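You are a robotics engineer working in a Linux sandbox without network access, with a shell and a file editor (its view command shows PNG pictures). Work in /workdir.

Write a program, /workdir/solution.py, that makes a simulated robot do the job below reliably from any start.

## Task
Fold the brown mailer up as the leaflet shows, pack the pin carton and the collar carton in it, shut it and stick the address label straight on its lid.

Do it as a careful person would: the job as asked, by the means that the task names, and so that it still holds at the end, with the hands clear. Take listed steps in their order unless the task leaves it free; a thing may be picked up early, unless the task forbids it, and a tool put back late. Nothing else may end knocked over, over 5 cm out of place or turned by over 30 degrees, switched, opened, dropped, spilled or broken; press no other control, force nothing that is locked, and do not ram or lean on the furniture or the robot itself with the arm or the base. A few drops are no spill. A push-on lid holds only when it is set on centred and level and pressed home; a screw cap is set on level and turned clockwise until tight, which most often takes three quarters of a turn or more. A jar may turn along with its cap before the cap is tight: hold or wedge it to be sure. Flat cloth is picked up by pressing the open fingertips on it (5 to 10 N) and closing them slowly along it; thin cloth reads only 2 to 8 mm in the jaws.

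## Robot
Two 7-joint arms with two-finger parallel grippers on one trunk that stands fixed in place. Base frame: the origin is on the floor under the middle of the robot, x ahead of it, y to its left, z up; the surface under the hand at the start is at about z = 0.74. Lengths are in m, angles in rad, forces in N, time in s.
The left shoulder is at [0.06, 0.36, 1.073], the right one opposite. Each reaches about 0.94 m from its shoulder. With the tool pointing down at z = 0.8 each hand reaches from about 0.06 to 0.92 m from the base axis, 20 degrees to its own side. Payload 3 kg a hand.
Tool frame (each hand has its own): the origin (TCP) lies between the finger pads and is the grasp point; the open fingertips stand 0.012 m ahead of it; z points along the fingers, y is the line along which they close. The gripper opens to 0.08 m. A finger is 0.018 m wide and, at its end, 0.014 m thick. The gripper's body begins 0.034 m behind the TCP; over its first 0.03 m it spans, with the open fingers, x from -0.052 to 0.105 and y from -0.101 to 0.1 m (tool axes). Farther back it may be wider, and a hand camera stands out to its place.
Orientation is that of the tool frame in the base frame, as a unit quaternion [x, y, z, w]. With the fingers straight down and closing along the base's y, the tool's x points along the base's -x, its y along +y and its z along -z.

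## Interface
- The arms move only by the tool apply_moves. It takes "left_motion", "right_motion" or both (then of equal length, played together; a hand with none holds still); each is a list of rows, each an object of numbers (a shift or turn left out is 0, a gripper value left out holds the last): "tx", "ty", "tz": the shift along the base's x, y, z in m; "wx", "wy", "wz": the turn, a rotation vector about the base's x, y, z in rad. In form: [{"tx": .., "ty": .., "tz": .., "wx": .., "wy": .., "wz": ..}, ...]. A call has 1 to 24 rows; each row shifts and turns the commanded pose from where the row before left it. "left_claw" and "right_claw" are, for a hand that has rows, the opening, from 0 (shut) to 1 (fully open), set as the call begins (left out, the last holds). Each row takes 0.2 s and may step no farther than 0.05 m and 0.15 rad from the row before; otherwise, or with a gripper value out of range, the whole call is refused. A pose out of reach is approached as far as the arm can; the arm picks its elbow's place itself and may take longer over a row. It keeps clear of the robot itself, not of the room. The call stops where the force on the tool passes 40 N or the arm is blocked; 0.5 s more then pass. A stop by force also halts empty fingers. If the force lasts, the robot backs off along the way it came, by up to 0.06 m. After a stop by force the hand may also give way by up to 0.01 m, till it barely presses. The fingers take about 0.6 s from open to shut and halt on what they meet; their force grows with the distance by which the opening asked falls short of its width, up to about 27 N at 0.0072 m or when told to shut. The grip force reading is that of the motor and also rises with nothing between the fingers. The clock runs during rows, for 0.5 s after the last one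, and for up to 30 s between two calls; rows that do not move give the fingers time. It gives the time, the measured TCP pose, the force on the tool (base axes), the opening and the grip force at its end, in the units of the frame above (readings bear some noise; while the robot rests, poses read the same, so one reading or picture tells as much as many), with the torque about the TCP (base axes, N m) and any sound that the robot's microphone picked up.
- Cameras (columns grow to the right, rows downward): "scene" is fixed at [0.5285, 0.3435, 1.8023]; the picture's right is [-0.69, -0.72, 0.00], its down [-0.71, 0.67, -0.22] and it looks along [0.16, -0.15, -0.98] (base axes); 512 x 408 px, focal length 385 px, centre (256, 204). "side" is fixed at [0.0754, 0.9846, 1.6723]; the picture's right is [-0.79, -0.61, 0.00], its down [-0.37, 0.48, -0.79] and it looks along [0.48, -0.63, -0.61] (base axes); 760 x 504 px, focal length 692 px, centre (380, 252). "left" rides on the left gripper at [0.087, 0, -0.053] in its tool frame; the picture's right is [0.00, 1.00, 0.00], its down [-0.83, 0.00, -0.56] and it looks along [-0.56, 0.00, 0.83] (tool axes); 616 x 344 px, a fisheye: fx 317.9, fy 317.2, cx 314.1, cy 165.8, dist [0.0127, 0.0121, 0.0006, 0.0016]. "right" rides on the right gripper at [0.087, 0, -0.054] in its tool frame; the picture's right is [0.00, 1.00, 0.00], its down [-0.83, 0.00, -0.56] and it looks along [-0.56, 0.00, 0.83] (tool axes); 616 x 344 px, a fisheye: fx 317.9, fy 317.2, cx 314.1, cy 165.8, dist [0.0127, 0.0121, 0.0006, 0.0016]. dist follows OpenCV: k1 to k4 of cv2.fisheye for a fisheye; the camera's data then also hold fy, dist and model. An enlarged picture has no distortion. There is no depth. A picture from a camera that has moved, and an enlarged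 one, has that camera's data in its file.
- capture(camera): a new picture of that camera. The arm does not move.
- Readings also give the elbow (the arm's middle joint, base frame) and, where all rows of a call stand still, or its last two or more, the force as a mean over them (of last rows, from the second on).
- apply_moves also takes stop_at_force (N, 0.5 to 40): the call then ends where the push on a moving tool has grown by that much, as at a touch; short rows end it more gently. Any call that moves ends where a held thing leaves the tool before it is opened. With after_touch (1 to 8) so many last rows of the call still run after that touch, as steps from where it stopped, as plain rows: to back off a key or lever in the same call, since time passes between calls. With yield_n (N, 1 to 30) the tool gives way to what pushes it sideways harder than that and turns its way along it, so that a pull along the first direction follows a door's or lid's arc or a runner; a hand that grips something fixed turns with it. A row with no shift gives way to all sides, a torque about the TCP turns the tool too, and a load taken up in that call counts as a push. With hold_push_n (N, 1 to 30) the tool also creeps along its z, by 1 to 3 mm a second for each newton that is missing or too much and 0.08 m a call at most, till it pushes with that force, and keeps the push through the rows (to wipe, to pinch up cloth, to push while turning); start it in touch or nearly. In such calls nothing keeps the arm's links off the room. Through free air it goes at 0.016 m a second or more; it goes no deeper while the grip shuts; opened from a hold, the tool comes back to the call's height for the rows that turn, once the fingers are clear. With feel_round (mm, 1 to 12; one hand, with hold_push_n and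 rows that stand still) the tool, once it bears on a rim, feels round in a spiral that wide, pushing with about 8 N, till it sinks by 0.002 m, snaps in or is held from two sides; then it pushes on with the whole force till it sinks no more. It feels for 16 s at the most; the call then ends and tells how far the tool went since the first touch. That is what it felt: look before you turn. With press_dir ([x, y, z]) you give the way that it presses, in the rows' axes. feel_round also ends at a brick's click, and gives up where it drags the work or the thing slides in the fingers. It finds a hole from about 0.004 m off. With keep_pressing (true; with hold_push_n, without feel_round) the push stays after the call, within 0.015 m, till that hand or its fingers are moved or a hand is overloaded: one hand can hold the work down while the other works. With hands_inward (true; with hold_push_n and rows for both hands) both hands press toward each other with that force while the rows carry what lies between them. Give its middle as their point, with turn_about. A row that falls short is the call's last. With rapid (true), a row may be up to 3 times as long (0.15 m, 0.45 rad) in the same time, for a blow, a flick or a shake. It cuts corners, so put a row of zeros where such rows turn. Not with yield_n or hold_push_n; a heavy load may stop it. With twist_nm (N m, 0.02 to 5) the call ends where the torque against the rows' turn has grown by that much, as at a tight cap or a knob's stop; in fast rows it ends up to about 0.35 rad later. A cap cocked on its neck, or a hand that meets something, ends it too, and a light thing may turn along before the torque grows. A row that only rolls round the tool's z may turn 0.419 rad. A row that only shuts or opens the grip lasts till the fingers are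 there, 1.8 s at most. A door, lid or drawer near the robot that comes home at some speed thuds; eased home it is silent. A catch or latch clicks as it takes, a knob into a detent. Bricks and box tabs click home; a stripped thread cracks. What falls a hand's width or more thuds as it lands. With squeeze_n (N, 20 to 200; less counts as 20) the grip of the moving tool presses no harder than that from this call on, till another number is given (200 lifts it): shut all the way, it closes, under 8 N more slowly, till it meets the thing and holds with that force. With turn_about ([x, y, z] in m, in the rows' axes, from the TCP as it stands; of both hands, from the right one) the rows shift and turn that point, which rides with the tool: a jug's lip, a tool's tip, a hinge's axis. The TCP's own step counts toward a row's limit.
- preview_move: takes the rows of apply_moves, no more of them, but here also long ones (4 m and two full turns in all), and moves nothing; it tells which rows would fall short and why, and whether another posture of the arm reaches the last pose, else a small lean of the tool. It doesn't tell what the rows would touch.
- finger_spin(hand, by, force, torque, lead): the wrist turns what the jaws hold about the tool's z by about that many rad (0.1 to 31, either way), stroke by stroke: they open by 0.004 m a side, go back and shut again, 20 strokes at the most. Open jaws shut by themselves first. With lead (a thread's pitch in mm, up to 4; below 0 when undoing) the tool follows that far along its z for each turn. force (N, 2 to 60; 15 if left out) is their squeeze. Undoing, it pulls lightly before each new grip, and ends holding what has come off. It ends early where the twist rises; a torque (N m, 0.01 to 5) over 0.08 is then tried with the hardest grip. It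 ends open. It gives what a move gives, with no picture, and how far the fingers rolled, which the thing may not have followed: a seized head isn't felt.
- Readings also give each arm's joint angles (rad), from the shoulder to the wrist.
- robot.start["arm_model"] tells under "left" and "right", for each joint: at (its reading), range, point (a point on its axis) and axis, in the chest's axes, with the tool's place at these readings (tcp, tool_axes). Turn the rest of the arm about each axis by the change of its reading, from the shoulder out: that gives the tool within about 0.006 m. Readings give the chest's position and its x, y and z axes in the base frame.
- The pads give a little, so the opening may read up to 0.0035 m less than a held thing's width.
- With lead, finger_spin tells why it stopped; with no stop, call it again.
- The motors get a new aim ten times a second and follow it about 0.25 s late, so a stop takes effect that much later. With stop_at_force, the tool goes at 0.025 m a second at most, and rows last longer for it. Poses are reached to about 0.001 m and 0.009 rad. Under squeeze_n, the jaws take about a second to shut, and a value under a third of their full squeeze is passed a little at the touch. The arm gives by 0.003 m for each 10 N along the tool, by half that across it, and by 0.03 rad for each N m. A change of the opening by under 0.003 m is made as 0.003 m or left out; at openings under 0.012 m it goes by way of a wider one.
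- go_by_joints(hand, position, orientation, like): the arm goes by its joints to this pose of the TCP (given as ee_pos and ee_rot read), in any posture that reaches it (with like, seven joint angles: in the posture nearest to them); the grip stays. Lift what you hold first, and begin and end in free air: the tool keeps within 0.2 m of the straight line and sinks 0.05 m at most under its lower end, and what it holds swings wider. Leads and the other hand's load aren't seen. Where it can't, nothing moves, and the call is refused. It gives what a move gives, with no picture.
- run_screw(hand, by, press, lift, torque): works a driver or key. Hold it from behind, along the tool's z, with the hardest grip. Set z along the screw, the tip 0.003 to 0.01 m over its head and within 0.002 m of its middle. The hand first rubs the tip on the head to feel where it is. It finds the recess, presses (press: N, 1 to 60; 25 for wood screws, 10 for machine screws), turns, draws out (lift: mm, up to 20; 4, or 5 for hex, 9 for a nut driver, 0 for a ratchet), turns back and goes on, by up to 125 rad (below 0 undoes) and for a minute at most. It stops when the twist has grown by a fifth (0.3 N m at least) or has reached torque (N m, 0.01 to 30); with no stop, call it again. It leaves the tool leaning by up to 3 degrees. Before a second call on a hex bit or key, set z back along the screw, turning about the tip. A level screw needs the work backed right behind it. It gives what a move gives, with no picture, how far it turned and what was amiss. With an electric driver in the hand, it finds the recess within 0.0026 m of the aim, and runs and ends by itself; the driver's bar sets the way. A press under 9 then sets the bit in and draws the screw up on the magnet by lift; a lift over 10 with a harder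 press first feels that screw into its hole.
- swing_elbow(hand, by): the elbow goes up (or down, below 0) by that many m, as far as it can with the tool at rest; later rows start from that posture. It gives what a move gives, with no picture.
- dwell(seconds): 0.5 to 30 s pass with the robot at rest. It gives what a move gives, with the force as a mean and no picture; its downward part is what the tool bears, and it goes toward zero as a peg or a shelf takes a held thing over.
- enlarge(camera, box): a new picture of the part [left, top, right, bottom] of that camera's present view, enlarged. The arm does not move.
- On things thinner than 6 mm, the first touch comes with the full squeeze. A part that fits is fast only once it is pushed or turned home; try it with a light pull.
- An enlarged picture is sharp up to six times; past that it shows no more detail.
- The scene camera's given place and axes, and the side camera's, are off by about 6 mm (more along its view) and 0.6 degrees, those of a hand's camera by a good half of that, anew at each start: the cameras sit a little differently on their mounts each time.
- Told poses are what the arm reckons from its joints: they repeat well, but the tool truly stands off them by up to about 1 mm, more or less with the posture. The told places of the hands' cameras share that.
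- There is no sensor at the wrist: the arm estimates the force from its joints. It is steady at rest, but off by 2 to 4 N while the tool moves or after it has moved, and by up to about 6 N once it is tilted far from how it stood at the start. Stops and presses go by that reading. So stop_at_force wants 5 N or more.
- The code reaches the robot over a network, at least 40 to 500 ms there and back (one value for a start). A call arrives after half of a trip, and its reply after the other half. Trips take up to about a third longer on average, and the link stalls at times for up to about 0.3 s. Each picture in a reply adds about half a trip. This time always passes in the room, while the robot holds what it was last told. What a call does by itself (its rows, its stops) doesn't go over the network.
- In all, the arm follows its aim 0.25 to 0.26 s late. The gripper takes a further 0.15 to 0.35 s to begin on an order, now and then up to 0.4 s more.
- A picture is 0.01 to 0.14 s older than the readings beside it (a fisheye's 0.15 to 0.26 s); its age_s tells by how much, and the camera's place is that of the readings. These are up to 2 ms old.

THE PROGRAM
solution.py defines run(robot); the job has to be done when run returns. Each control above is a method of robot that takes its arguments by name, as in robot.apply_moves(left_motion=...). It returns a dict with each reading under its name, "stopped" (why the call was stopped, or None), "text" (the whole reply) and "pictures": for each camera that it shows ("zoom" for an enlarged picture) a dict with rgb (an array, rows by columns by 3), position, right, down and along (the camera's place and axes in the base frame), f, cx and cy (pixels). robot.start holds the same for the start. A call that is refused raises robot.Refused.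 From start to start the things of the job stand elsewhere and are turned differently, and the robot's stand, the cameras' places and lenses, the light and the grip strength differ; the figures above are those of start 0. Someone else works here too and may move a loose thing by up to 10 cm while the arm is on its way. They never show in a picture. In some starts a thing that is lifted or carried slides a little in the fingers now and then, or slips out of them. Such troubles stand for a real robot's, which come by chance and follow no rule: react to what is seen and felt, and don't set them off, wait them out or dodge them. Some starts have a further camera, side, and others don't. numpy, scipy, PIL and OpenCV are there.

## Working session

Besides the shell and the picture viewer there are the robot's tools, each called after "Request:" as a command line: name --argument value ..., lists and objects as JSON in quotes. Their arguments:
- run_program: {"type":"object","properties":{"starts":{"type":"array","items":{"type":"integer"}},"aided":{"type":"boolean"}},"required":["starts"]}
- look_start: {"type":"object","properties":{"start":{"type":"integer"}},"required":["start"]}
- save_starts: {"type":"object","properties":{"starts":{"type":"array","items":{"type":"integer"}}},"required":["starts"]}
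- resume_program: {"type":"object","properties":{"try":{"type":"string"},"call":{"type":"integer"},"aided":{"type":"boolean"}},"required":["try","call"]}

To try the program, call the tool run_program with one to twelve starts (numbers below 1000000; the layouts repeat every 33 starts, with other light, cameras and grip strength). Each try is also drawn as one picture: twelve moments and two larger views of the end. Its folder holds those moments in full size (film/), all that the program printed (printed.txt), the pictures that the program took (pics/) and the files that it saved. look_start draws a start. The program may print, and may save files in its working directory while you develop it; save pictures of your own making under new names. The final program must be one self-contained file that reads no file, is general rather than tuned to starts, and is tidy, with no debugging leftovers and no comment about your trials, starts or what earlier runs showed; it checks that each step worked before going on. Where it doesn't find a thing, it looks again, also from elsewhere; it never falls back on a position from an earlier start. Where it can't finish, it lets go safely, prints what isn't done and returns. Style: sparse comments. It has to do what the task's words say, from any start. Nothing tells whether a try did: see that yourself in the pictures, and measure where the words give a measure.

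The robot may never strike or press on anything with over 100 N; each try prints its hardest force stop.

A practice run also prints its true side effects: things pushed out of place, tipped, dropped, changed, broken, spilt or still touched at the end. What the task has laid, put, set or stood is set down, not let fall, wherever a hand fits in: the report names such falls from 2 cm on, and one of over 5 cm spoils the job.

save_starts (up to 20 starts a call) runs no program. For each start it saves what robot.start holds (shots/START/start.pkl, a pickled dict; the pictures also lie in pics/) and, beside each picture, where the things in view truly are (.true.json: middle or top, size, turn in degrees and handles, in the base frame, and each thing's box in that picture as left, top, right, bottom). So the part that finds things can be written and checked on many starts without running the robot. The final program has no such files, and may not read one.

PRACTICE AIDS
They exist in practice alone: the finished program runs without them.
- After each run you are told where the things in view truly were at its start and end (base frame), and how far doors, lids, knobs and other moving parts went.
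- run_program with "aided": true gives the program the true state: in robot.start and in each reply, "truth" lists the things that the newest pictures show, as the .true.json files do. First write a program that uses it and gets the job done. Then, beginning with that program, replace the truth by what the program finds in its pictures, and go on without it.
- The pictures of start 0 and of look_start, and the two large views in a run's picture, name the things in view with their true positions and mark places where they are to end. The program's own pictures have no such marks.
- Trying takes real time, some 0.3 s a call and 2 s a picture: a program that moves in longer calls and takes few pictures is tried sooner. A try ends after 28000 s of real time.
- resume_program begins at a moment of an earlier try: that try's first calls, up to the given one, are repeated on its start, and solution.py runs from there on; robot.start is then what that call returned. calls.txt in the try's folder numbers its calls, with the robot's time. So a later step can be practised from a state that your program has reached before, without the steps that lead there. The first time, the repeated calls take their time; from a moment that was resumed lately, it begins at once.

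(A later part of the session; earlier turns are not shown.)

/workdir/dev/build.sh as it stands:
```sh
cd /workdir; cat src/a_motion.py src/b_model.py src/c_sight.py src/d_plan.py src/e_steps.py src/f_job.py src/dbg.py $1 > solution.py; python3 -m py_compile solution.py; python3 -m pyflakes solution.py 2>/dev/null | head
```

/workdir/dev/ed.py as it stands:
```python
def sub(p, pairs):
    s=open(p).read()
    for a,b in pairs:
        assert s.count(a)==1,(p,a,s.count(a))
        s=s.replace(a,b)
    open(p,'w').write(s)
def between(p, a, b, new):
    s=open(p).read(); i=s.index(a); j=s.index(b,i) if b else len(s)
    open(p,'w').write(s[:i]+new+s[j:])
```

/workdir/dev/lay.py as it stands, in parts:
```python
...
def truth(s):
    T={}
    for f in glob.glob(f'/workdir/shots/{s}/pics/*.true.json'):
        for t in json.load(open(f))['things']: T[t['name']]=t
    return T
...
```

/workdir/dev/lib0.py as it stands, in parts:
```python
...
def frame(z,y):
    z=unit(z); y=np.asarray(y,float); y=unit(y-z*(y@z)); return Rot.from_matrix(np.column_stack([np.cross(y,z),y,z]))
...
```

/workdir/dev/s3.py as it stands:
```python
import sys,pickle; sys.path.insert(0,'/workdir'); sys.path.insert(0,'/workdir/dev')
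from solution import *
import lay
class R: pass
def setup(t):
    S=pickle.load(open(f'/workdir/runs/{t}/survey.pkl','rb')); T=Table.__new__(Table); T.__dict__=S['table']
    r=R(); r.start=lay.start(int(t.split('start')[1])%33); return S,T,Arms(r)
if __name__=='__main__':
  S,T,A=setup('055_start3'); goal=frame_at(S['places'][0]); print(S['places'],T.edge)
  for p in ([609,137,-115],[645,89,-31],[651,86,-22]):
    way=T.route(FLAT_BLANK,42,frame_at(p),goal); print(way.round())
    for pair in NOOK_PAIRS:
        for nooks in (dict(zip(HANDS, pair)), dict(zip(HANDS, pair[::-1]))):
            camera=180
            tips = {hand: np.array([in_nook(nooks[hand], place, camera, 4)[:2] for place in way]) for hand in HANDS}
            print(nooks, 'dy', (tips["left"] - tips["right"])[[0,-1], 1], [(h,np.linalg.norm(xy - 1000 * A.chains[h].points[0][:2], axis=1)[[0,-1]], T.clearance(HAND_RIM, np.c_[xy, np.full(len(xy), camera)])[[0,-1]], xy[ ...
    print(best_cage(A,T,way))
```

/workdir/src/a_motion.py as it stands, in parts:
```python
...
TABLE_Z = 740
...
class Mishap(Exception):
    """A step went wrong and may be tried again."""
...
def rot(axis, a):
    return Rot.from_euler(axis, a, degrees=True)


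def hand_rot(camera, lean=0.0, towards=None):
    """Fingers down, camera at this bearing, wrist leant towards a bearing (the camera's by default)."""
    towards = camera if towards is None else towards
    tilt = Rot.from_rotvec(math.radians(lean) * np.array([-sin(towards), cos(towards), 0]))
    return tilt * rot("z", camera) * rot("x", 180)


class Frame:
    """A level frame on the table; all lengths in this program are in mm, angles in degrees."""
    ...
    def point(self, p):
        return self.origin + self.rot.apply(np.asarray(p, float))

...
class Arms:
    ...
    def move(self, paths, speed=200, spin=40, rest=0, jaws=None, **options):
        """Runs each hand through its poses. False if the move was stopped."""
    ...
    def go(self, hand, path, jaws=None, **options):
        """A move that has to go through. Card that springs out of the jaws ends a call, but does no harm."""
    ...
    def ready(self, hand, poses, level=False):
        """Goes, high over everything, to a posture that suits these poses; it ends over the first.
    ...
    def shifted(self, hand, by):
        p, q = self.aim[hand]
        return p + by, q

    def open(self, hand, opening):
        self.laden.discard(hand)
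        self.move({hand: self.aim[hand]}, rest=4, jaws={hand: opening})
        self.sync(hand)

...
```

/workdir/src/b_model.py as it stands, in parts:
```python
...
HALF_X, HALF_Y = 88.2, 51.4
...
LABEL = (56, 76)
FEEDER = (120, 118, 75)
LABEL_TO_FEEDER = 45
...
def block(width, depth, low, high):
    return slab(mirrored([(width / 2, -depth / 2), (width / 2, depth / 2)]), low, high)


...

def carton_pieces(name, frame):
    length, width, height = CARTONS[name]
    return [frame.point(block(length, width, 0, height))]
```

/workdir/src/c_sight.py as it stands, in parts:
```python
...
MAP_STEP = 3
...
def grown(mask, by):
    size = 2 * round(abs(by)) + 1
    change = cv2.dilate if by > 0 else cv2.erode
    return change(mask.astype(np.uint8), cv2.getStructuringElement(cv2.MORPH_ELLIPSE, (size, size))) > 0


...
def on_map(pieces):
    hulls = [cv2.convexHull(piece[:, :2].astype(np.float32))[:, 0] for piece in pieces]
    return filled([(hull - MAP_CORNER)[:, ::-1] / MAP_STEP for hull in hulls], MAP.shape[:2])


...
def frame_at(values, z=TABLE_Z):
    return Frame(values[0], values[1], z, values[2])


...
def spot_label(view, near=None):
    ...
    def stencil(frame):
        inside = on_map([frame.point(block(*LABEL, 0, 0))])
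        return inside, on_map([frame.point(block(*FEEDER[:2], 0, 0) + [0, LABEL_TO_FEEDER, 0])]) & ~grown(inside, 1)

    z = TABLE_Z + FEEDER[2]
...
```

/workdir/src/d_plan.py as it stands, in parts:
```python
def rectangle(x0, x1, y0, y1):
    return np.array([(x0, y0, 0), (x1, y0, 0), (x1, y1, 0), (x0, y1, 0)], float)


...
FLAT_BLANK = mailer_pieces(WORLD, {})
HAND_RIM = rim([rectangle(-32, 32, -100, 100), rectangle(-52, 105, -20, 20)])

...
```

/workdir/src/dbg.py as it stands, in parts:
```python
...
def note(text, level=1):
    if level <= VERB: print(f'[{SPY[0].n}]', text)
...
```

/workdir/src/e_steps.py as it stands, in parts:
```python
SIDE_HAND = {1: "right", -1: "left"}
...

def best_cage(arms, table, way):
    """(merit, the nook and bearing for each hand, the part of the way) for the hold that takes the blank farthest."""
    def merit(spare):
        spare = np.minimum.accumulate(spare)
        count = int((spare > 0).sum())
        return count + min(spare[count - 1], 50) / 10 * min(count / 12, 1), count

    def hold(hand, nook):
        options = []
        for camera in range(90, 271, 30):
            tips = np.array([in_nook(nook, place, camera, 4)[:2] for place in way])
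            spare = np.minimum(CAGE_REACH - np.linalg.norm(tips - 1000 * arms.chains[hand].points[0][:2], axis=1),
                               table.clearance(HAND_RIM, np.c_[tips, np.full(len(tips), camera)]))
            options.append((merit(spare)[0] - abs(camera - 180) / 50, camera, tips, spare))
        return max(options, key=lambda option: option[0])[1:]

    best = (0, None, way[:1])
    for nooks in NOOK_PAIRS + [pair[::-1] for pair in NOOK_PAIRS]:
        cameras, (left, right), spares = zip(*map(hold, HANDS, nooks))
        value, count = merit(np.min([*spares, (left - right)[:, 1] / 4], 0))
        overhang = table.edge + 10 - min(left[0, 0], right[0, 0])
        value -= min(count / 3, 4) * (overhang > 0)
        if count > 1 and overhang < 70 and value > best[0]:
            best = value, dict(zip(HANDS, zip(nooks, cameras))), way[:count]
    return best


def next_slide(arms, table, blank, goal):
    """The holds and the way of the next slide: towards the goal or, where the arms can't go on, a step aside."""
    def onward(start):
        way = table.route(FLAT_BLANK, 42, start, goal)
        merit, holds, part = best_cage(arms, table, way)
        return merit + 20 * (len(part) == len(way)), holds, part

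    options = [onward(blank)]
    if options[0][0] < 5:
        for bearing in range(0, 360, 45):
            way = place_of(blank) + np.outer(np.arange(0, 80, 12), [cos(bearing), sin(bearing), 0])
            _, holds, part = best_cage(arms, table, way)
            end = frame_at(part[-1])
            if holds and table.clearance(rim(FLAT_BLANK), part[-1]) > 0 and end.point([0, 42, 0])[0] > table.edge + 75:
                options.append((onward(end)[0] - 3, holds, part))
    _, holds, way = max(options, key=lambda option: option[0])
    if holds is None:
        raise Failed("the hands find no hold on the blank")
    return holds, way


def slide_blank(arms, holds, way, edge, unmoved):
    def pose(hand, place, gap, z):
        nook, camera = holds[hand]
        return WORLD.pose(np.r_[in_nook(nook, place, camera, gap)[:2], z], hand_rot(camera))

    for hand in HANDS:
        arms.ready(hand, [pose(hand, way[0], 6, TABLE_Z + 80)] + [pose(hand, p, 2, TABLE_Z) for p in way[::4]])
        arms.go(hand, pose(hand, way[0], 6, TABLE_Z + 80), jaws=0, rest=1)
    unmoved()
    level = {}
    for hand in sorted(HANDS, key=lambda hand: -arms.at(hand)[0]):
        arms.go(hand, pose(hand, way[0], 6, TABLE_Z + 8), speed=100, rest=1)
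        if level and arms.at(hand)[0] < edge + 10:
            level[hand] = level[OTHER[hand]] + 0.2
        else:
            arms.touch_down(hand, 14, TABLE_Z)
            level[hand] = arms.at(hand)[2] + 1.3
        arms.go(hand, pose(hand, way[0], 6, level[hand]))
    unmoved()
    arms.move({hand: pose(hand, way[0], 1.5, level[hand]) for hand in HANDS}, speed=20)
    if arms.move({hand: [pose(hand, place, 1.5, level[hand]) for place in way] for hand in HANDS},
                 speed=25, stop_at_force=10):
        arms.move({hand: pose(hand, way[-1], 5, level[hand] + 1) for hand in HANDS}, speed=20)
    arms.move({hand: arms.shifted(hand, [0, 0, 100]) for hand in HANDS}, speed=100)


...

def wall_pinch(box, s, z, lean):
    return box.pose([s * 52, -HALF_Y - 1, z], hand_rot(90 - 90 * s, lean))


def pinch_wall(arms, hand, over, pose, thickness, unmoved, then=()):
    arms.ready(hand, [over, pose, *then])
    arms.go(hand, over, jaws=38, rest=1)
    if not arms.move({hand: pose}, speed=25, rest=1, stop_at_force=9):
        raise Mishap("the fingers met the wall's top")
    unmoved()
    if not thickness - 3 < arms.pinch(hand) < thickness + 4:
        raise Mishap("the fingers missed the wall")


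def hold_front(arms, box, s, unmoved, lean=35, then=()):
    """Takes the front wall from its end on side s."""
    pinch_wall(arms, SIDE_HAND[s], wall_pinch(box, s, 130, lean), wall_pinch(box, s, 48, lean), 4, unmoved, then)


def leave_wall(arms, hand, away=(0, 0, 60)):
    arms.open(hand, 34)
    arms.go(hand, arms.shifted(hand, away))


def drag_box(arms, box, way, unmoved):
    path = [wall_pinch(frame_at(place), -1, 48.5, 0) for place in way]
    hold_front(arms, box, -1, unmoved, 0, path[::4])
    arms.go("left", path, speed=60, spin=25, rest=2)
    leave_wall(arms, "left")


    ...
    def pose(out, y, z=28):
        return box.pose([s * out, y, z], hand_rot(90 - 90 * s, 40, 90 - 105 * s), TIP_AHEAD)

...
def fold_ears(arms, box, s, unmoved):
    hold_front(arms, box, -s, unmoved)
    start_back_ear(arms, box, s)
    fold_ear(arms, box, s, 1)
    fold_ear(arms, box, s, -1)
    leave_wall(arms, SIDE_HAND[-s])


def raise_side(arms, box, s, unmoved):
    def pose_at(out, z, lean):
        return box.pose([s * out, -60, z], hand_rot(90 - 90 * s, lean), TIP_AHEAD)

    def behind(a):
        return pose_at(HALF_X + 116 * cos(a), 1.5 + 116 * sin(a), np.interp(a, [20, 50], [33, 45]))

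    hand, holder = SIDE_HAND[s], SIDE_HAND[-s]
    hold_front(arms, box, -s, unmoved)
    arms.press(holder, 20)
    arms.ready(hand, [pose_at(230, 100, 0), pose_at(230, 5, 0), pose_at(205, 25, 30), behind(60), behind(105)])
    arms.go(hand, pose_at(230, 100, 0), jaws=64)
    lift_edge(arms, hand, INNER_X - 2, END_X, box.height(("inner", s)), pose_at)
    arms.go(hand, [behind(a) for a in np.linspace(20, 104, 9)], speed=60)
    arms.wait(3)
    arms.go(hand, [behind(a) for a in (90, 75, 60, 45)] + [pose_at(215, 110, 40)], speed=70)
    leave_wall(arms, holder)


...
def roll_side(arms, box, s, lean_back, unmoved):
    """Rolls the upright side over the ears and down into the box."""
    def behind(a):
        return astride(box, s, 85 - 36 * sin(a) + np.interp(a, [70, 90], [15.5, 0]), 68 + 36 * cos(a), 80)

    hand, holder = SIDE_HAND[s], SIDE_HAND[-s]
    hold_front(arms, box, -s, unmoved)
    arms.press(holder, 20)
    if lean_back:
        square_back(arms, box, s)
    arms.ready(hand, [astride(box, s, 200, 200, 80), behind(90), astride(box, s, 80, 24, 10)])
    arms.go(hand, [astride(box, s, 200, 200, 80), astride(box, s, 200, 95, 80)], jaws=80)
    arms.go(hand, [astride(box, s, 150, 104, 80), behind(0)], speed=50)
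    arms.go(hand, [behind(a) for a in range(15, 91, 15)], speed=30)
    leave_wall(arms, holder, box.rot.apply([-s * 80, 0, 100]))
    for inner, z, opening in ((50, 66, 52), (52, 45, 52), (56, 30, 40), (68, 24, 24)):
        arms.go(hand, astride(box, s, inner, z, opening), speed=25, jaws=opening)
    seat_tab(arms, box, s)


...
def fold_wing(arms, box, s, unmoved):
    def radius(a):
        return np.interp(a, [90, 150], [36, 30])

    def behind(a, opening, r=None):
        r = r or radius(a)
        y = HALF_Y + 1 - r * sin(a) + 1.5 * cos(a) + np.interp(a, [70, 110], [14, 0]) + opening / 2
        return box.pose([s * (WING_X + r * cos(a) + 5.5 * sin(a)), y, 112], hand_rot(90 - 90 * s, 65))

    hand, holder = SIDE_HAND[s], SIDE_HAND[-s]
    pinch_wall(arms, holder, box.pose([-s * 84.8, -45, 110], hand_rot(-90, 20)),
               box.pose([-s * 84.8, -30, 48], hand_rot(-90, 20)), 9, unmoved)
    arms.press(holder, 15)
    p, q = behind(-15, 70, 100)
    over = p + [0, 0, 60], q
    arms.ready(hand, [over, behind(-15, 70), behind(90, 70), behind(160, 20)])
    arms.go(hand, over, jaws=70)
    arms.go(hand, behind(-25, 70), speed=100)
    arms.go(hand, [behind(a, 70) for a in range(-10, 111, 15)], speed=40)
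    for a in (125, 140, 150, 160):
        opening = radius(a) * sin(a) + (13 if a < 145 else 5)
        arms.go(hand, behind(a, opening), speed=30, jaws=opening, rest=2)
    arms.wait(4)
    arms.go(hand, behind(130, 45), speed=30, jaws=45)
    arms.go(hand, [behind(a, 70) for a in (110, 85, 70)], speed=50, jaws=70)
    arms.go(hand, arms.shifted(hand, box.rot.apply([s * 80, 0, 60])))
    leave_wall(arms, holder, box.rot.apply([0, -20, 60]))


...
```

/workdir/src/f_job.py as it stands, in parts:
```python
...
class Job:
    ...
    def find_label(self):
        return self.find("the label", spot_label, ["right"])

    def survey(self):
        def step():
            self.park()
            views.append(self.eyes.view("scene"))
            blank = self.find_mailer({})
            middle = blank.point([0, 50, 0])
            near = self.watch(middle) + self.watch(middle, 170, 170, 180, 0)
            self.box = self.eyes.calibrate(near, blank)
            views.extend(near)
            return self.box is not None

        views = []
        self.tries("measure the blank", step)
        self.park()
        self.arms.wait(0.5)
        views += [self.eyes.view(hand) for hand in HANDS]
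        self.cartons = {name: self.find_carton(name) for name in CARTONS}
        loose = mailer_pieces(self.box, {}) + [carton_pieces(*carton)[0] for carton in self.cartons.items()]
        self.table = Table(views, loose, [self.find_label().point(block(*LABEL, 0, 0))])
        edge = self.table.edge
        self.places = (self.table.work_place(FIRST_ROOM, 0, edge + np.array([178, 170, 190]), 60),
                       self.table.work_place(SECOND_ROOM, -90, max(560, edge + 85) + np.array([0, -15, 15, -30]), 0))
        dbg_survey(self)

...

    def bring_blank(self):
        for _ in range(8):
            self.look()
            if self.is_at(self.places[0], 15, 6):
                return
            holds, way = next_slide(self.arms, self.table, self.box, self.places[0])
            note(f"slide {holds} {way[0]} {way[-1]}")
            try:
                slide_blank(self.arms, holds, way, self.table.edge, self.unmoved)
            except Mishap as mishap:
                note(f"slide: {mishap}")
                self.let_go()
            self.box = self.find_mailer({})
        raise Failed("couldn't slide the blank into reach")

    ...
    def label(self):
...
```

View /workdir/dev/a.png

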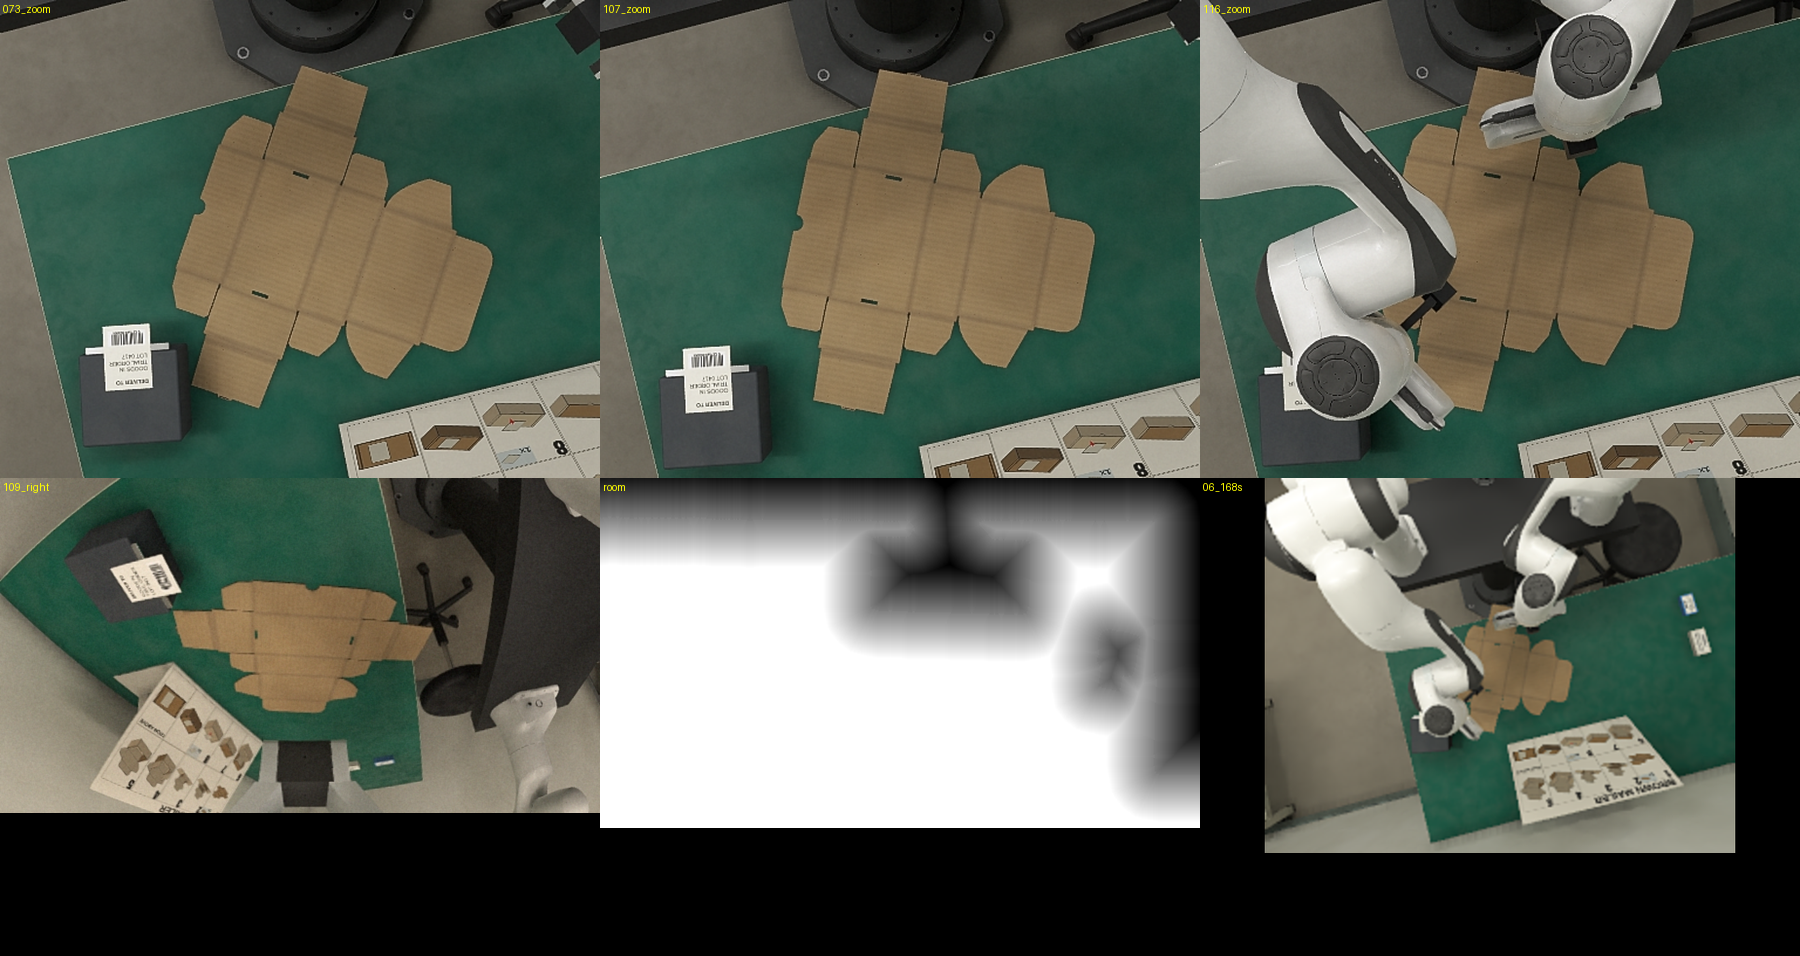

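```bash
cd /workdir; python3 - <<'E'
import sys; sys.path.insert(0,'dev')
from ed import *
sub('src/b_model.py',[('''def carton_pieces(name, frame):''','''def feeder_pieces(label):
    return [label.point(block(*LABEL, 0, 0)), label.point(block(*FEEDER[:2], 0, 0) + [0, LABEL_TO_FEEDER, 0])]


def carton_pieces(name, frame):''')])
sub('src/c_sight.py',[('''        inside = on_map([frame.point(block(*LABEL, 0, 0))])
        return inside, on_map([frame.point(block(*FEEDER[:2], 0, 0) + [0, LABEL_TO_FEEDER, 0])]) & ~grown(inside, 1)
''','''        label, feeder = (on_map([piece]) for piece in feeder_pieces(frame))
        return label, feeder & ~grown(label, 1)
''')])
sub('src/f_job.py',[('[self.find_label().point(block(*LABEL, 0, 0))]','feeder_pieces(self.find_label())'),
('''    def bring_blank(self):
        for _ in range(8):''','''    def bring_blank(self):
        failed = []
        for _ in range(9):'''),
('next_slide(self.arms, self.table, self.box, self.places[0])','next_slide(self.arms, self.table, self.box, self.places[0], failed)'),
('''                note(f"slide: {mishap}")
''','''                note(f"slide: {mishap}")
                failed.append((self.arms.latest, *holds[self.arms.latest]))
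''')])
sub('src/d_plan.py',[('rectangle(-32, 32, -100, 100), rectangle(-52, 105, -20, 20)','rectangle(-36, 36, -104, 104), rectangle(-58, 108, -30, 30)')])
sub('src/e_steps.py',[('def best_cage(arms, table, way):','def best_cage(arms, table, way, failed):'),
('''        for camera in range(90, 271, 30):
            tips =''','''        for camera in range(90, 271, 30):
            tips ='''),
('''            options.append((merit(spare)[0] - abs(camera - 180) / 50, camera, tips, spare))''',
'''            spare *= (hand, nook, camera) not in failed
            options.append((merit(spare)[0] - abs(camera - 180) / 50, camera, tips, spare))'''),
('def next_slide(arms, table, blank, goal):','def next_slide(arms, table, blank, goal, failed):'),
('merit, holds, part = best_cage(arms, table, way)','merit, holds, part = best_cage(arms, table, way, failed)'),
('_, holds, part = best_cage(arms, table, way)','_, holds, part = best_cage(arms, table, way, failed)'),
('''        arms.go(hand, pose(hand, way[0], 6, TABLE_Z + 8), speed=100, rest=1)
''','''        if not arms.move({hand: pose(hand, way[0], 6, TABLE_Z + 8)}, speed=25, rest=1, stop_at_force=12):
            raise Mishap(f"the {hand} hand met something")
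'''),
('''def wall_pinch(box, s, z, lean):
    return box.pose([s * 52, -HALF_Y - 1, z], hand_rot(90 - 90 * s, lean))
''','''def wall_pinch(box, s, z, lean, ahead=0):
    return box.pose([s * 52, -HALF_Y - 1 - ahead, z], hand_rot(90 - 90 * s, lean))
'''),
('''def pinch_wall(arms, hand, over, pose, thickness, unmoved, then=()):
    arms.ready(hand, [over, pose, *then])
    arms.go(hand, over, jaws=38, rest=1)
''','''def pinch_wall(arms, hand, way_in, pose, thickness, unmoved, then=()):
    arms.ready(hand, [*way_in, pose, *then])
    arms.go(hand, way_in, speed=120, jaws=38, rest=1)
'''),
('''    """Takes the front wall from its end on side s."""
    pinch_wall(arms, SIDE_HAND[s], wall_pinch(box, s, 130, lean), wall_pinch(box, s, 48, lean), 4, unmoved, then)


def leave_wall(arms, hand, away=(0, 0, 60)):
    arms.open(hand, 34)
    arms.go(hand, arms.shifted(hand, away))
''','''    """Takes the front wall from its end on side s. The hand comes from the front, under the overhanging tuck."""
    way_in = [wall_pinch(box, s, z, lean, ahead) for z, ahead in ((130, 35), (84, 35), (82, 0))]
    pinch_wall(arms, SIDE_HAND[s], way_in, wall_pinch(box, s, 48, lean), 4, unmoved, then)


def leave_wall(arms, box, hand, away=((0, 0, 34), (0, -35, 42))):
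    arms.open(hand, 34)
    arms.go(hand, [arms.shifted(hand, box.rot.apply(step)) for step in away], speed=120)
'''),
('''    leave_wall(arms, "left")''','''    leave_wall(arms, frame_at(way[-1]), "left")'''),
('leave_wall(arms, SIDE_HAND[-s])','leave_wall(arms, box, SIDE_HAND[-s])'),
('''speed=70)
    leave_wall(arms, holder)''','''speed=70)
    leave_wall(arms, box, holder)'''),
('leave_wall(arms, holder, box.rot.apply([-s * 80, 0, 100]))','leave_wall(arms, box, holder, [(-s * 80, 0, 100)])'),
('leave_wall(arms, holder, box.rot.apply([0, -20, 60]))','leave_wall(arms, box, holder, [(0, -20, 60)])'),
('pinch_wall(arms, holder, box.pose([-s * 84.8, -45, 110], hand_rot(-90, 20)),','pinch_wall(arms, holder, [box.pose([-s * 84.8, -45, 110], hand_rot(-90, 20))],'),
])
E
bash dev/build.sh; cat dev/s4.py
```

```text
import sys,glob; sys.path.insert(0,'/workdir/dev')
from s3 import *
runs={}
for d in sorted(glob.glob('/workdir/runs/05[0-9]_start*/survey.pkl')+glob.glob('/workdir/runs/0[6-9][0-9]_start*/survey.pkl')):
    t=d.split('/')[-2]; runs[int(t.split('start')[1])%33]=t
rng=np.random.default_rng(0); N=int(sys.argv[1])
for s,t in sorted(runs.items()):
    S,T,A=setup(t); goal=frame_at(S['places'][0]); out=[]
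    for k in range(N):
        p=np.array(S['box'],float)
        while k:
            p=np.array(S['box'],float)+np.r_[rng.uniform(-70,70,2),rng.uniform(-180,180)]
            if T.clearance(rim(FLAT_BLANK),p)>0 and frame_at(p).point([0,42,0])[0]>T.edge+80: break
        p0=p.copy()
        for i in range(9):
            if np.linalg.norm(p[:2]-goal.origin[:2])<15 and abs(wrap(p[2]-goal.yaw))<6: out.append(str(i)); break
            try: p=next_slide(A,T,frame_at(p),goal)[1][-1]
            except Failed: out.append(f'F{p0.round()}->{p.round()}'); break
        else: out.append(f'X{p0.round()}->{p.round()}')
    print(s,T.edge,S['places'][0],' '.join(out),flush=True)
```

```bash
cd /workdir; python3 - <<'E'
import sys; sys.path.insert(0,'dev')
from ed import *
sub('dev/s4.py',[("next_slide(A,T,frame_at(p),goal)","next_slide(A,T,frame_at(p),goal,[])"),
("    S,T,A=setup(t); goal","""    S,T,A=setup(t); L=lay.truth(s).get('address label')
    if L:
        tk=on_map(feeder_pieces(Frame(L['centre'][0]*1e3,L['centre'][1]*1e3,815,L['yaw']))).astype(np.uint8)
        T.room=np.minimum(T.room,MAP_STEP*(cv2.distanceTransform(1-tk,cv2.DIST_L2,5)-cv2.distanceTransform(tk,cv2.DIST_L2,5)))
    goal""")])
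E
nproc; time python3 dev/s4.py 3
```

```text
2
1 302.0 [480.  60.   0.] 1 2 1
2 449.0 [619.  80.   0.] 3 3 3
3 500.0 [678.  90.   0.] 2 2 1
4 350.0 [528.  60.   0.] 2 1 1
6 350.0 [520.  80.   0.] 1 1 1
8 350.0 [528.  80.   0.] 1 1 2
9 452.0 [630.  90.   0.] 1 1 2
12 401.0 [579.  60.   0.] 1 1 1
13 350.0 [528.  60.   0.] 1 2 1
16 350.0 [528. 130.   0.] 1 2 1
17 500.0 [678.  60.   0.] 1 2 2
20 395.0 [573.  60.   0.] 2 1 1
22 398.0 [576. 180.   0.] 2 1 1
24 395.0 [573. 100.   0.] 1 2 2
27 350.0 [528.  60.   0.] 2 1 2
28 353.0 [531.  80.   0.] 2 1 1
30 452.0 [630. 210.   0.] 2 F[661. 236. -32.]->[661. 236. -32.] 2
32 353.0 [531.  60.   0.] 2 2 1
real	0m12.578s
user	0m12.537s
sys	0m0.077s
```

Request:
run_program --starts '[1,4,3,27,0,5,7,10,11,14,15,18]' --aided true

```text
start 1: the program ran to its end; ended at 1398 s after 666 calls; force stops 0; side effects: none; picture: runs/060_start1/film.png
truly, at the start (base frame, m): brown mailer middle [0.5, -0.035, 0.741], turned 119.0 degrees; pin carton middle [0.412, 0.279, 0.75], turned -164.0 degrees; brown mailer inside top [0.497, -0.037, 0.743], turned 119.0 degrees; collar carton middle [0.696, 0.303, 0.749], turned -18.0 degrees; address label middle [0.436, -0.372, 0.815], turned -86.0 degrees; brown mailer left wall top middle [0.575, -0.171, 0.741], turned to -0.0 degrees (shut 90.0, open 0.0); brown mailer left inner wall middle [0.592, -0.2, 0.741], turned to -0.0 degrees (shut 90.0, open 0.0); brown mailer left outer wall middle [0.558, -0.14, 0.741], turned to -0.0 degrees (shut 90.0, open 0.0); brown mailer left back ear middle [0.481, -0.169, 0.741], turned to 0.0 degrees (shut 90.0, open 0.0); brown mailer left front ear middle [0.624, -0.09, 0.741], turned to -0.0 degrees (shut 90.0,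 open 0.0); label feeder middle [0.481, -0.369, 0.777], turned -86.0 degrees; brown mailer left lid wing middle [0.405, -0.202, 0.741], turned to 0.0 degrees (shut 90.0, open 0.0); brown mailer back wall middle [0.428, -0.075, 0.741], turned to -0.0 degrees (shut 90.0, open 0.0); brown mailer front wall middle [0.573, 0.005, 0.741], turned to 0.0 degrees (shut 90.0, open 0.0); brown mailer right front ear middle [0.52, 0.099, 0.741], turned to -0.0 degrees (shut 90.0, open 0.0); brown mailer lid middle [0.356, -0.115, 0.741], turned to -0.0 degrees (shut 90.0, open 0.0)
truly, at the end (base frame, m): brown mailer middle [0.545, 0.072, 0.741], turned -90.0 degrees; pin carton middle [0.544, 0.099, 0.753], turned 179.0 degrees; brown mailer inside top [0.549, 0.072, 0.743], turned -90.0 degrees; collar carton middle [0.548, 0.044, 0.752], turned 0.0 degrees; address label middle [0.546, 0.054, 0.804], turned -89.0 degrees; label feeder middle [0.481, -0.369, 0.777], turned -86.0 degrees
truly, parts that move: brown mailer left wall top turns from 90 (shut) to 0 (open) degrees: -0 at the start, -0.8 to 97.5 on the way, 91.7 at the end; brown mailer left inner wall turns from 90 (shut) to 0 (open) degrees: -0 at the start, -0 to 113 on the way, 87.6 at the end; brown mailer left outer wall turns from 90 (shut) to 0 (open) degrees: -0 at the start, -1.6 to 90.4 on the way, 89.6 at the end; brown mailer left back ear turns from 90 (shut) to 0 (open) degrees: 0 at the start, -25.8 to 145.2 on the way, 89.5 at the end; brown mailer left front ear turns from 90 (shut) to 0 (open) degrees: -0 at the start, -42.2 to 152.5 on the way, 89.4 at the end; brown mailer left lid wing turns from 90 (shut) to 0 (open) degrees: 0 at the start, -0.1 to 159.8 on the way, 93 at the end; brown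 mailer back wall turns from 90 (shut) to 0 (open) degrees: -0 at the start, -0 to 147.4 on the way, 91.2 at the end; brown mailer front wall turns from 90 (shut) to 0 (open) degrees: 0 at the start, 0 to 150.7 on the way, 89.2 at the end

start 4: the program ran to its end; ended at 1366 s after 652 calls; force stops 0; side effects: none; picture: runs/060_start4/film.png
truly, at the start (base frame, m): brown mailer middle [0.617, -0.047, 0.742], turned 149.0 degrees; pin carton middle [0.542, 0.286, 0.75], turned 29.0 degrees; brown mailer inside top [0.615, -0.05, 0.743], turned 149.0 degrees; collar carton middle [0.516, 0.395, 0.749], turned 51.0 degrees; address label middle [0.648, -0.369, 0.815], turned -87.0 degrees; brown mailer lid middle [0.533, -0.188, 0.742], turned to 0.0 degrees (shut 90.0, open 0.0); brown mailer tuck flap middle [0.493, -0.255, 0.742], turned to -0.0 degrees (shut 90.0, open 0.0); brown mailer right front ear middle [0.566, 0.079, 0.742], turned to -0.0 degrees (shut 90.0, open 0.0); brown mailer right lid wing middle [0.447, -0.137, 0.742], turned to -0.0 degrees (shut 90.0, open 0.0); brown mailer right inner wall middle [0.455, 0.05, 0.742], turned to 0.0 degrees (shut 90.0, open 0.0); brown mailer right wall top middle [0.484, 0.033, 0.742], turned to 0.0 degrees (shut 90.0, open 0.0); brown mailer back wall middle [0.574, -0.118, 0.741], turned to 0.0 degrees (shut 90.0, open 0.0); brown mailer right back ear middle [0.483, -0.062, 0.741], turned to 0.0 degrees (shut 90.0, open 0.0); brown mailer right outer wall middle [0.514, 0.015, 0.742], turned to 0.1 degrees (shut 90.0, open 0.0); brown mailer left lid wing middle [0.619, -0.239, 0.742], turned to 0.0 degrees (shut 90.0, open 0.0); brown mailer left back ear middle [0.667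, -0.172, 0.741], turned to 0.0 degrees (shut 90.0, open 0.0)
truly, at the end (base frame, m): brown mailer middle [0.543, 0.003, 0.741], turned -89.0 degrees; address label middle [0.545, -0.013, 0.804], turned -89.0 degrees
truly, parts that move: brown mailer lid turns from 90 (shut) to 0 (open) degrees: 0 at the start, -1.5 to 91.5 on the way, 91.5 at the end; brown mailer tuck flap turns from 90 (shut) to 0 (open) degrees: -0 at the start, -0 to 114.5 on the way, 88.1 at the end; brown mailer right front ear turns from 90 (shut) to 0 (open) degrees: -0 at the start, -41.6 to 152.5 on the way, 89.4 at the end; brown mailer right lid wing turns from 90 (shut) to 0 (open) degrees: -0 at the start, -0 to 160.5 on the way, 93 at the end; brown mailer right inner wall turns from 90 (shut) to 0 (open) degrees: 0 at the start, 0 to 110.9 on the way, 88.6 at the end; brown mailer right wall top turns from 90 (shut) to 0 (open) degrees: 0 at the start, -0.5 to 97.2 on the way, 90.8 at the end; brown mailer back wall turns from 90 (shut) to 0 (open) degrees: 0 at the start, -0.1 to 147.1 on the way, 91.2 at the end; brown mailer right back ear turns from 90 (shut) to 0 (open) degrees: 0 at the start, -25.2 to 149.9 on the way, 89.5 at the end

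start 3: the program ran to its end; ended at 1456 s after 644 calls; force stops 0; side effects: none; picture: runs/060_start3/film.png
truly, at the start (base frame, m): brown mailer middle [0.609, 0.137, 0.741], turned -115.0 degrees; pin carton middle [0.682, 0.469, 0.75], turned -78.0 degrees; brown mailer inside top [0.613, 0.135, 0.743], turned -115.0 degrees; collar carton middle [0.784, 0.421, 0.749], turned 118.0 degrees; address label middle [0.71, -0.268, 0.815], turned -66.0 degrees; brown mailer right inner wall middle [0.529, -0.034, 0.741], turned to -0.0 degrees (shut 90.0, open 0.0); brown mailer right wall top middle [0.543, -0.004, 0.741], turned to -0.0 degrees (shut 90.0, open 0.0); brown mailer right outer wall middle [0.558, 0.028, 0.741], turned to -0.0 degrees (shut 90.0, open 0.0); brown mailer right front ear middle [0.49, 0.074, 0.741], turned to -0.0 degrees (shut 90.0, open 0.0); brown mailer left front ear middle [0.581, 0.269, 0.741], turned to -0.0 degrees (shut 90.0, open 0.0); brown mailer right back ear middle [0.637, 0.005, 0.741], turned to 0.0 degrees (shut 90.0, open 0.0); brown mailer front wall middle [0.534, 0.172, 0.741], turned to 0.0 degrees (shut 90.0, open 0.0); brown mailer left outer wall middle [0.66, 0.245, 0.741], turned to -0.0 degrees (shut 90.0, open 0.0); brown mailer left wall top middle [0.674, 0.277, 0.741], turned to -0.0 degrees (shut 90.0, open 0.0); brown mailer left inner wall middle [0.689, 0.308, 0.741], turned to -0.0 degrees (shut 90.0, open 0.0); brown mailer right lid wing middle [0.716, -0.023, 0.741], turned to 0.0 degrees (shut 90.0, open 0.0)
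truly, at the end (base frame, m): brown mailer middle [0.553, 0.105, 0.741], turned -88.0 degrees; pin carton middle [0.555, 0.132, 0.753], turned 2.0 degrees; brown mailer inside top [0.557, 0.105, 0.743], turned -88.0 degrees; collar carton middle [0.558, 0.077, 0.752], turned -178.0 degrees; address label middle [0.554, 0.088, 0.804], turned -88.0 degrees
truly, parts that move: brown mailer right inner wall turns from 90 (shut) to 0 (open) degrees: -0 at the start, -0 to 110.7 on the way, 87.8 at the end; brown mailer right wall top turns from 90 (shut) to 0 (open) degrees: -0 at the start, -0.6 to 97.1 on the way, 91.5 at the end; brown mailer right outer wall turns from 90 (shut) to 0 (open) degrees: -0 at the start, -0.1 to 90.4 on the way, 89.6 at the end; brown mailer right front ear turns from 90 (shut) to 0 (open) degrees: -0 at the start, -27.9 to 150.9 on the way, 89.4 at the end; brown mailer left front ear turns from 90 (shut) to 0 (open) degrees: -0 at the start, -27.9 to 151.5 on the way, 89.4 at the end; brown mailer right back ear turns from 90 (shut) to 0 (open) degrees: 0 at the start, -23.9 to 148.8 on the way, 89.5 at the end; brown mailer front wall turns from 90 (shut) to 0 (open) degrees: 0 at the start, 0 to 147.2 on the way, 89.2 at the end; brown mailer left outer wall turns from 90 (shut) to 0 (open) degrees: -0 at the start, -1.7 to 90.4 on the way, 89.6 at the end

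start 27: the program ran to its end; ended at 1379 s after 676 calls; force stops 2, the hardest at 42 N; side effects: none; picture: runs/060_start27/film.png
truly, at the start (base frame, m): brown mailer middle [0.539, -0.177, 0.741], turned -34.0 degrees; pin carton middle [0.46, 0.176, 0.75], turned 136.0 degrees; brown mailer inside top [0.541, -0.173, 0.743], turned -34.0 degrees; collar carton middle [0.665, 0.209, 0.749], turned 32.0 degrees; address label middle [0.637, -0.387, 0.815], turned -101.0 degrees; brown mailer right front ear middle [0.583, -0.304, 0.741], turned to -0.0 degrees (shut 90.0, open 0.0); brown mailer front wall middle [0.493, -0.245, 0.741], turned to 0.0 degrees (shut 90.0, open 0.0); label feeder middle [0.682, -0.396, 0.777], turned -101.0 degrees; brown mailer right outer wall middle [0.639, -0.243, 0.741], turned to -0.0 degrees (shut 90.0, open 0.0); brown mailer right wall top middle [0.668, -0.262, 0.741], turned to -0.0 degrees (shut 90.0, open 0.0); brown mailer tuck flap middle [0.672, 0.025, 0.741], turned to -0.0 degrees (shut 90.0, open 0.0); brown mailer left front ear middle [0.404, -0.185, 0.741], turned to -0.0 degrees (shut 90.0, open 0.0); leaflet middle [0.892, 0.043, 0.873], turned -91.0 degrees; brown mailer right inner wall middle [0.696, -0.281, 0.741], turned to -0.0 degrees (shut 90.0, open 0.0); brown mailer left lid wing middle [0.546, 0.016, 0.741], turned to 0.0 degrees (shut 90.0, open 0.0); brown mailer left outer wall middle [0.439, -0.11, 0.741], turned to -0.0 degrees (shut 90.0, open 0.0)
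truly, at the end (base frame, m): brown mailer middle [0.557, 0.007, 0.741], turned -91.0 degrees; pin carton middle [0.552, 0.033, 0.753], turned 179.0 degrees; brown mailer inside top [0.561, 0.007, 0.743], turned -91.0 degrees; collar carton middle [0.552, -0.021, 0.752], turned -2.0 degrees; address label middle [0.56, -0.011, 0.814], turned -92.0 degrees; label feeder middle [0.681, -0.396, 0.777], turned -101.0 degrees
truly, parts that move: brown mailer right front ear turns from 90 (shut) to 0 (open) degrees: -0 at the start, -39.4 to 148.3 on the way, 89.4 at the end; brown mailer front wall turns from 90 (shut) to 0 (open) degrees: 0 at the start, 0 to 150 on the way, 89.4 at the end; brown mailer right outer wall turns from 90 (shut) to 0 (open) degrees: -0 at the start, -0.1 to 90.4 on the way, 89.6 at the end; brown mailer right wall top turns from 90 (shut) to 0 (open) degrees: -0 at the start, -0.5 to 95.9 on the way, 89.4 at the end; brown mailer tuck flap turns from 90 (shut) to 0 (open) degrees: -0 at the start, -0 to 113.9 on the way, 98.4 at the end; brown mailer left front ear turns from 90 (shut) to 0 (open) degrees: -0 at the start, -39.4 to 153.8 on the way, 89.4 at the end; brown mailer right inner wall turns from 90 (shut) to 0 (open) degrees: -0 at the start, -0 to 111 on the way, 90 at the end; brown mailer left lid wing turns from 90 (shut) to 0 (open) degrees: 0 at the start, 0 to 160.3 on the way, 93.5 at the end

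start 0: the program ran to its end; ended at 100 s after 64 calls; force stops 0; side effects: none; picture: runs/060_start0/film.png
truly, at the start (base frame, m): brown mailer middle [0.655, 0.072, 0.741], turned -52.0 degrees; pin carton middle [0.814, 0.398, 0.75], turned -130.0 degrees; brown mailer inside top [0.658, 0.075, 0.743], turned -52.0 degrees; collar carton middle [0.764, 0.516, 0.749], turned 116.0 degrees; address label middle [0.631, -0.193, 0.815], turned -97.0 degrees; brown mailer front wall middle [0.589, 0.022, 0.741], turned to 0.0 degrees (shut 90.0, open 0.0); brown mailer left inner wall middle [0.539, 0.222, 0.741], turned to -0.0 degrees (shut 90.0, open 0.0); brown mailer right front ear middle [0.656, -0.063, 0.741], turned to -0.0 degrees (shut 90.0, open 0.0); brown mailer left front ear middle [0.524, 0.107, 0.741], turned to -0.0 degrees (shut 90.0, open 0.0); brown mailer left wall top middle [0.56, 0.195, 0.741], turned to -0.0 degrees (shut 90.0, open 0.0); label feeder middle [0.676, -0.198, 0.777], turned -97.0 degrees; brown mailer left back ear middle [0.653, 0.207, 0.741], turned to 0.0 degrees (shut 90.0, open 0.0); brown mailer left outer wall middle [0.581, 0.167, 0.741], turned to -0.0 degrees (shut 90.0, open 0.0); brown mailer left lid wing middle [0.723, 0.252, 0.741], turned to 0.0 degrees (shut 90.0, open 0.0); brown mailer right outer wall middle [0.728, -0.022, 0.741], turned to -0.0 degrees (shut 90.0, open 0.0); brown mailer right wall top middle [0.75, -0.05, 0.741], turned to -0.0 degrees (shut 90.0, open 0.0)
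truly, at the end (base frame, m): brown mailer middle [0.655, 0.072, 0.741], turned -52.0 degrees; pin carton middle [0.714, 0.655, 0.75], turned 0.0 degrees; brown mailer inside top [0.658, 0.075, 0.743], turned -52.0 degrees; collar carton middle [0.579, 0.656, 0.749], turned 180.0 degrees; address label middle [0.631, -0.193, 0.815], turned -97.0 degrees; label feeder middle [0.676, -0.198, 0.777], turned -97.0 degrees; brown mailer right front ear middle [0.656, -0.063, 0.741], turned to -0.0 degrees (shut 90.0, open 0.0); brown mailer left inner wall middle [0.539, 0.222, 0.741], turned to -0.0 degrees (shut 90.0, open 0.0); brown mailer left wall top middle [0.56, 0.195, 0.741], turned to -0.0 degrees (shut 90.0, open 0.0); brown mailer left back ear middle [0.653, 0.207, 0.741], turned to 0.0 degrees (shut 90.0, open 0.0); brown mailer left lid wing middle [0.723, 0.252, 0.741], turned to 0.0 degrees (shut 90.0, open 0.0); brown mailer left outer wall middle [0.581, 0.167, 0.741], turned to -0.0 degrees (shut 90.0, open 0.0); brown mailer front wall middle [0.589, 0.022, 0.741], turned to 0.0 degrees (shut 90.0, open 0.0); brown mailer right wall top middle [0.75, -0.05, 0.741], turned to -0.0 degrees (shut 90.0, open 0.0); brown mailer right inner wall middle [0.771, -0.077, 0.741], turned to -0.0 degrees (shut 90.0, open 0.0); brown mailer right outer wall middle [0.728, -0.022, 0.741], turned to -0.0 degrees (shut 90.0, open 0.0)
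truly, parts that move: brown mailer front wall turns from 90 (shut) to 0 (open) degrees: 0 at the start, 0 to 0 on the way, 0 at the end; brown mailer left inner wall turns from 90 (shut) to 0 (open) degrees: -0 at the start, -0 to -0 on the way, -0 at the end; brown mailer right front ear turns from 90 (shut) to 0 (open) degrees: -0 at the start, -0 to -0 on the way, -0 at the end; brown mailer left front ear turns from 90 (shut) to 0 (open) degrees: -0 at the start, -0 to -0 on the way, -0 at the end; brown mailer left wall top turns from 90 (shut) to 0 (open) degrees: -0 at the start, -0 to -0 on the way, -0 at the end; brown mailer left back ear turns from 90 (shut) to 0 (open) degrees: 0 at the start, 0 to 0 on the way, 0 at the end; brown mailer left outer wall turns from 90 (shut) to 0 (open) degrees: -0 at the start, -0 to -0 on the way, -0 at the end; brown mailer left lid wing turns from 90 (shut) to 0 (open) degrees: 0 at the start, 0 to 0 on the way, 0 at the end

start 5: the program ran to its end; ended at 1120 s after 565 calls; force stops 0; side effects: none; picture: runs/060_start5/film.png
truly, at the start (base frame, m): brown mailer middle [0.599, 0.022, 0.741], turned -107.0 degrees; pin carton middle [0.521, 0.267, 0.75], turned 110.0 degrees; brown mailer inside top [0.602, 0.021, 0.743], turned -107.0 degrees; collar carton middle [0.749, 0.346, 0.749], turned 139.0 degrees; address label middle [0.621, -0.199, 0.815], turned -124.0 degrees; label feeder middle [0.659, -0.224, 0.777], turned -124.0 degrees; brown mailer left front ear middle [0.551, 0.149, 0.741], turned to -0.0 degrees (shut 90.0, open 0.0); brown mailer right outer wall middle [0.564, -0.093, 0.741], turned to -0.0 degrees (shut 90.0, open 0.0); brown mailer right wall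 top middle [0.554, -0.126, 0.741], turned to -0.0 degrees (shut 90.0, open 0.0); brown mailer right inner wall middle [0.545, -0.159, 0.741], turned to -0.0 degrees (shut 90.0, open 0.0); brown mailer right back ear middle [0.646, -0.104, 0.741], turned to 0.0 degrees (shut 90.0, open 0.0); brown mailer right front ear middle [0.49, -0.057, 0.741], turned to -0.0 degrees (shut 90.0, open 0.0); brown mailer left inner wall middle [0.653, 0.203, 0.741], turned to -0.0 degrees (shut 90.0, open 0.0); brown mailer left wall top middle [0.643, 0.171, 0.741], turned to -0.0 degrees (shut 90.0, open 0.0); brown mailer back wall middle [0.678, -0.001, 0.741], turned to -0.0 degrees (shut 90.0, open 0.0); brown mailer right lid wing middle [0.727, -0.12, 0.741], turned to 0.0 degrees (shut 90.0, open 0.0)
truly, at the end (base frame, m): brown mailer middle [0.525, 0.177, 0.741], turned -90.0 degrees; pin carton middle [0.516, 0.407, 0.75], turned 180.0 degrees; brown mailer inside top [0.529, 0.177, 0.743], turned -90.0 degrees; collar carton middle [0.527, 0.644, 0.749], turned -180.0 degrees; address label middle [0.621, -0.199, 0.815], turned -124.0 degrees; brown mailer left lid wing middle [0.578, 0.277, 0.854], turned to 0.0 degrees (shut 90.0, open 0.0); brown mailer left wall top middle [0.525, 0.262, 0.804], turned to 93.0 degrees (shut 90.0, open 0.0); brown mailer left outer wall middle [0.525, 0.265, 0.773], turned to 89.6 degrees (shut 90.0, open 0.0); brown mailer left front ear middle [0.496, 0.262, 0.772], turned to 89.4 degrees (shut 90.0, open 0.0); brown mailer left inner wall middle [0.525, 0.258, 0.773], turned to 86.3 degrees (shut 90.0, open 0.0); brown mailer tuck flap middle [0.571, 0.177, 0.931], turned to 16.3 degrees (shut 90.0, open 0.0); brown mailer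 left back ear middle [0.554, 0.262, 0.772], turned to 89.4 degrees (shut 90.0, open 0.0); brown mailer lid middle [0.578, 0.177, 0.854], turned to -0.1 degrees (shut 90.0, open 0.0); brown mailer front wall middle [0.473, 0.177, 0.773], turned to 90.0 degrees (shut 90.0, open 0.0); brown mailer back wall middle [0.577, 0.177, 0.773], turned to 89.2 degrees (shut 90.0, open 0.0); brown mailer right wall top middle [0.525, 0.092, 0.804], turned to 92.5 degrees (shut 90.0, open 0.0)
truly, parts that move: brown mailer left front ear turns from 90 (shut) to 0 (open) degrees: -0 at the start, -33.8 to 151.7 on the way, 89.4 at the end; brown mailer right outer wall turns from 90 (shut) to 0 (open) degrees: -0 at the start, -0.1 to 90.4 on the way, 89.6 at the end; brown mailer right wall top turns from 90 (shut) to 0 (open) degrees: -0 at the start, -0.4 to 96.2 on the way, 92.5 at the end; brown mailer right inner wall turns from 90 (shut) to 0 (open) degrees: -0 at the start, -0 to 111.3 on the way, 86.8 at the end; brown mailer right back ear turns from 90 (shut) to 0 (open) degrees: 0 at the start, -25.7 to 151.7 on the way, 89.4 at the end; brown mailer right front ear turns from 90 (shut) to 0 (open) degrees: -0 at the start, -33.8 to 150 on the way, 89.4 at the end; brown mailer left inner wall turns from 90 (shut) to 0 (open) degrees: -0 at the start, -0 to 110.4 on the way, 86.3 at the end; brown mailer left wall top turns from 90 (shut) to 0 (open) degrees: -0 at the start, -0.3 to 98.4 on the way, 93 at the end

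start 7: the program ran to its end; ended at 654 s after 287 calls; force stops 0; side effects: none; picture: runs/060_start7/film.png
truly, at the start (base frame, m): brown mailer middle [0.582, 0.001, 0.741], turned -99.0 degrees; pin carton middle [0.525, 0.266, 0.75], turned 53.0 degrees; brown mailer inside top [0.586, 0.0, 0.743], turned -99.0 degrees; collar carton middle [0.665, 0.375, 0.749], turned 124.0 degrees; address label middle [0.671, -0.374, 0.815], turned -100.0 degrees; brown mailer left inner wall middle [0.611, 0.188, 0.741], turned to -0.0 degrees (shut 90.0, open 0.0); brown mailer left wall top middle [0.606, 0.154, 0.741], turned to -0.0 degrees (shut 90.0, open 0.0); brown mailer right back ear middle [0.646, -0.118, 0.741], turned to 0.0 degrees (shut 90.0, open 0.0); brown mailer left front ear middle [0.518, 0.12, 0.741], turned to -0.0 degrees (shut 90.0, open 0.0); brown mailer right lid wing middle [0.729, -0.123, 0.741], turned to 0.0 degrees (shut 90.0, open 0.0); brown mailer right inner wall middle [0.553, -0.186, 0.741], turned to -0.0 degrees (shut 90.0, open 0.0); brown mailer right wall top middle [0.558, -0.152, 0.741], turned to -0.0 degrees (shut 90.0, open 0.0); brown mailer left outer wall middle [0.601, 0.12, 0.741], turned to -0.0 degrees (shut 90.0, open 0.0); brown mailer right outer wall middle [0.564, -0.118, 0.741], turned to -0.0 degrees (shut 90.0, open 0.0); label feeder middle [0.715, -0.382, 0.777], turned -100.0 degrees; brown mailer back wall middle [0.664, -0.012, 0.741], turned to -0.0 degrees (shut 90.0, open 0.0)
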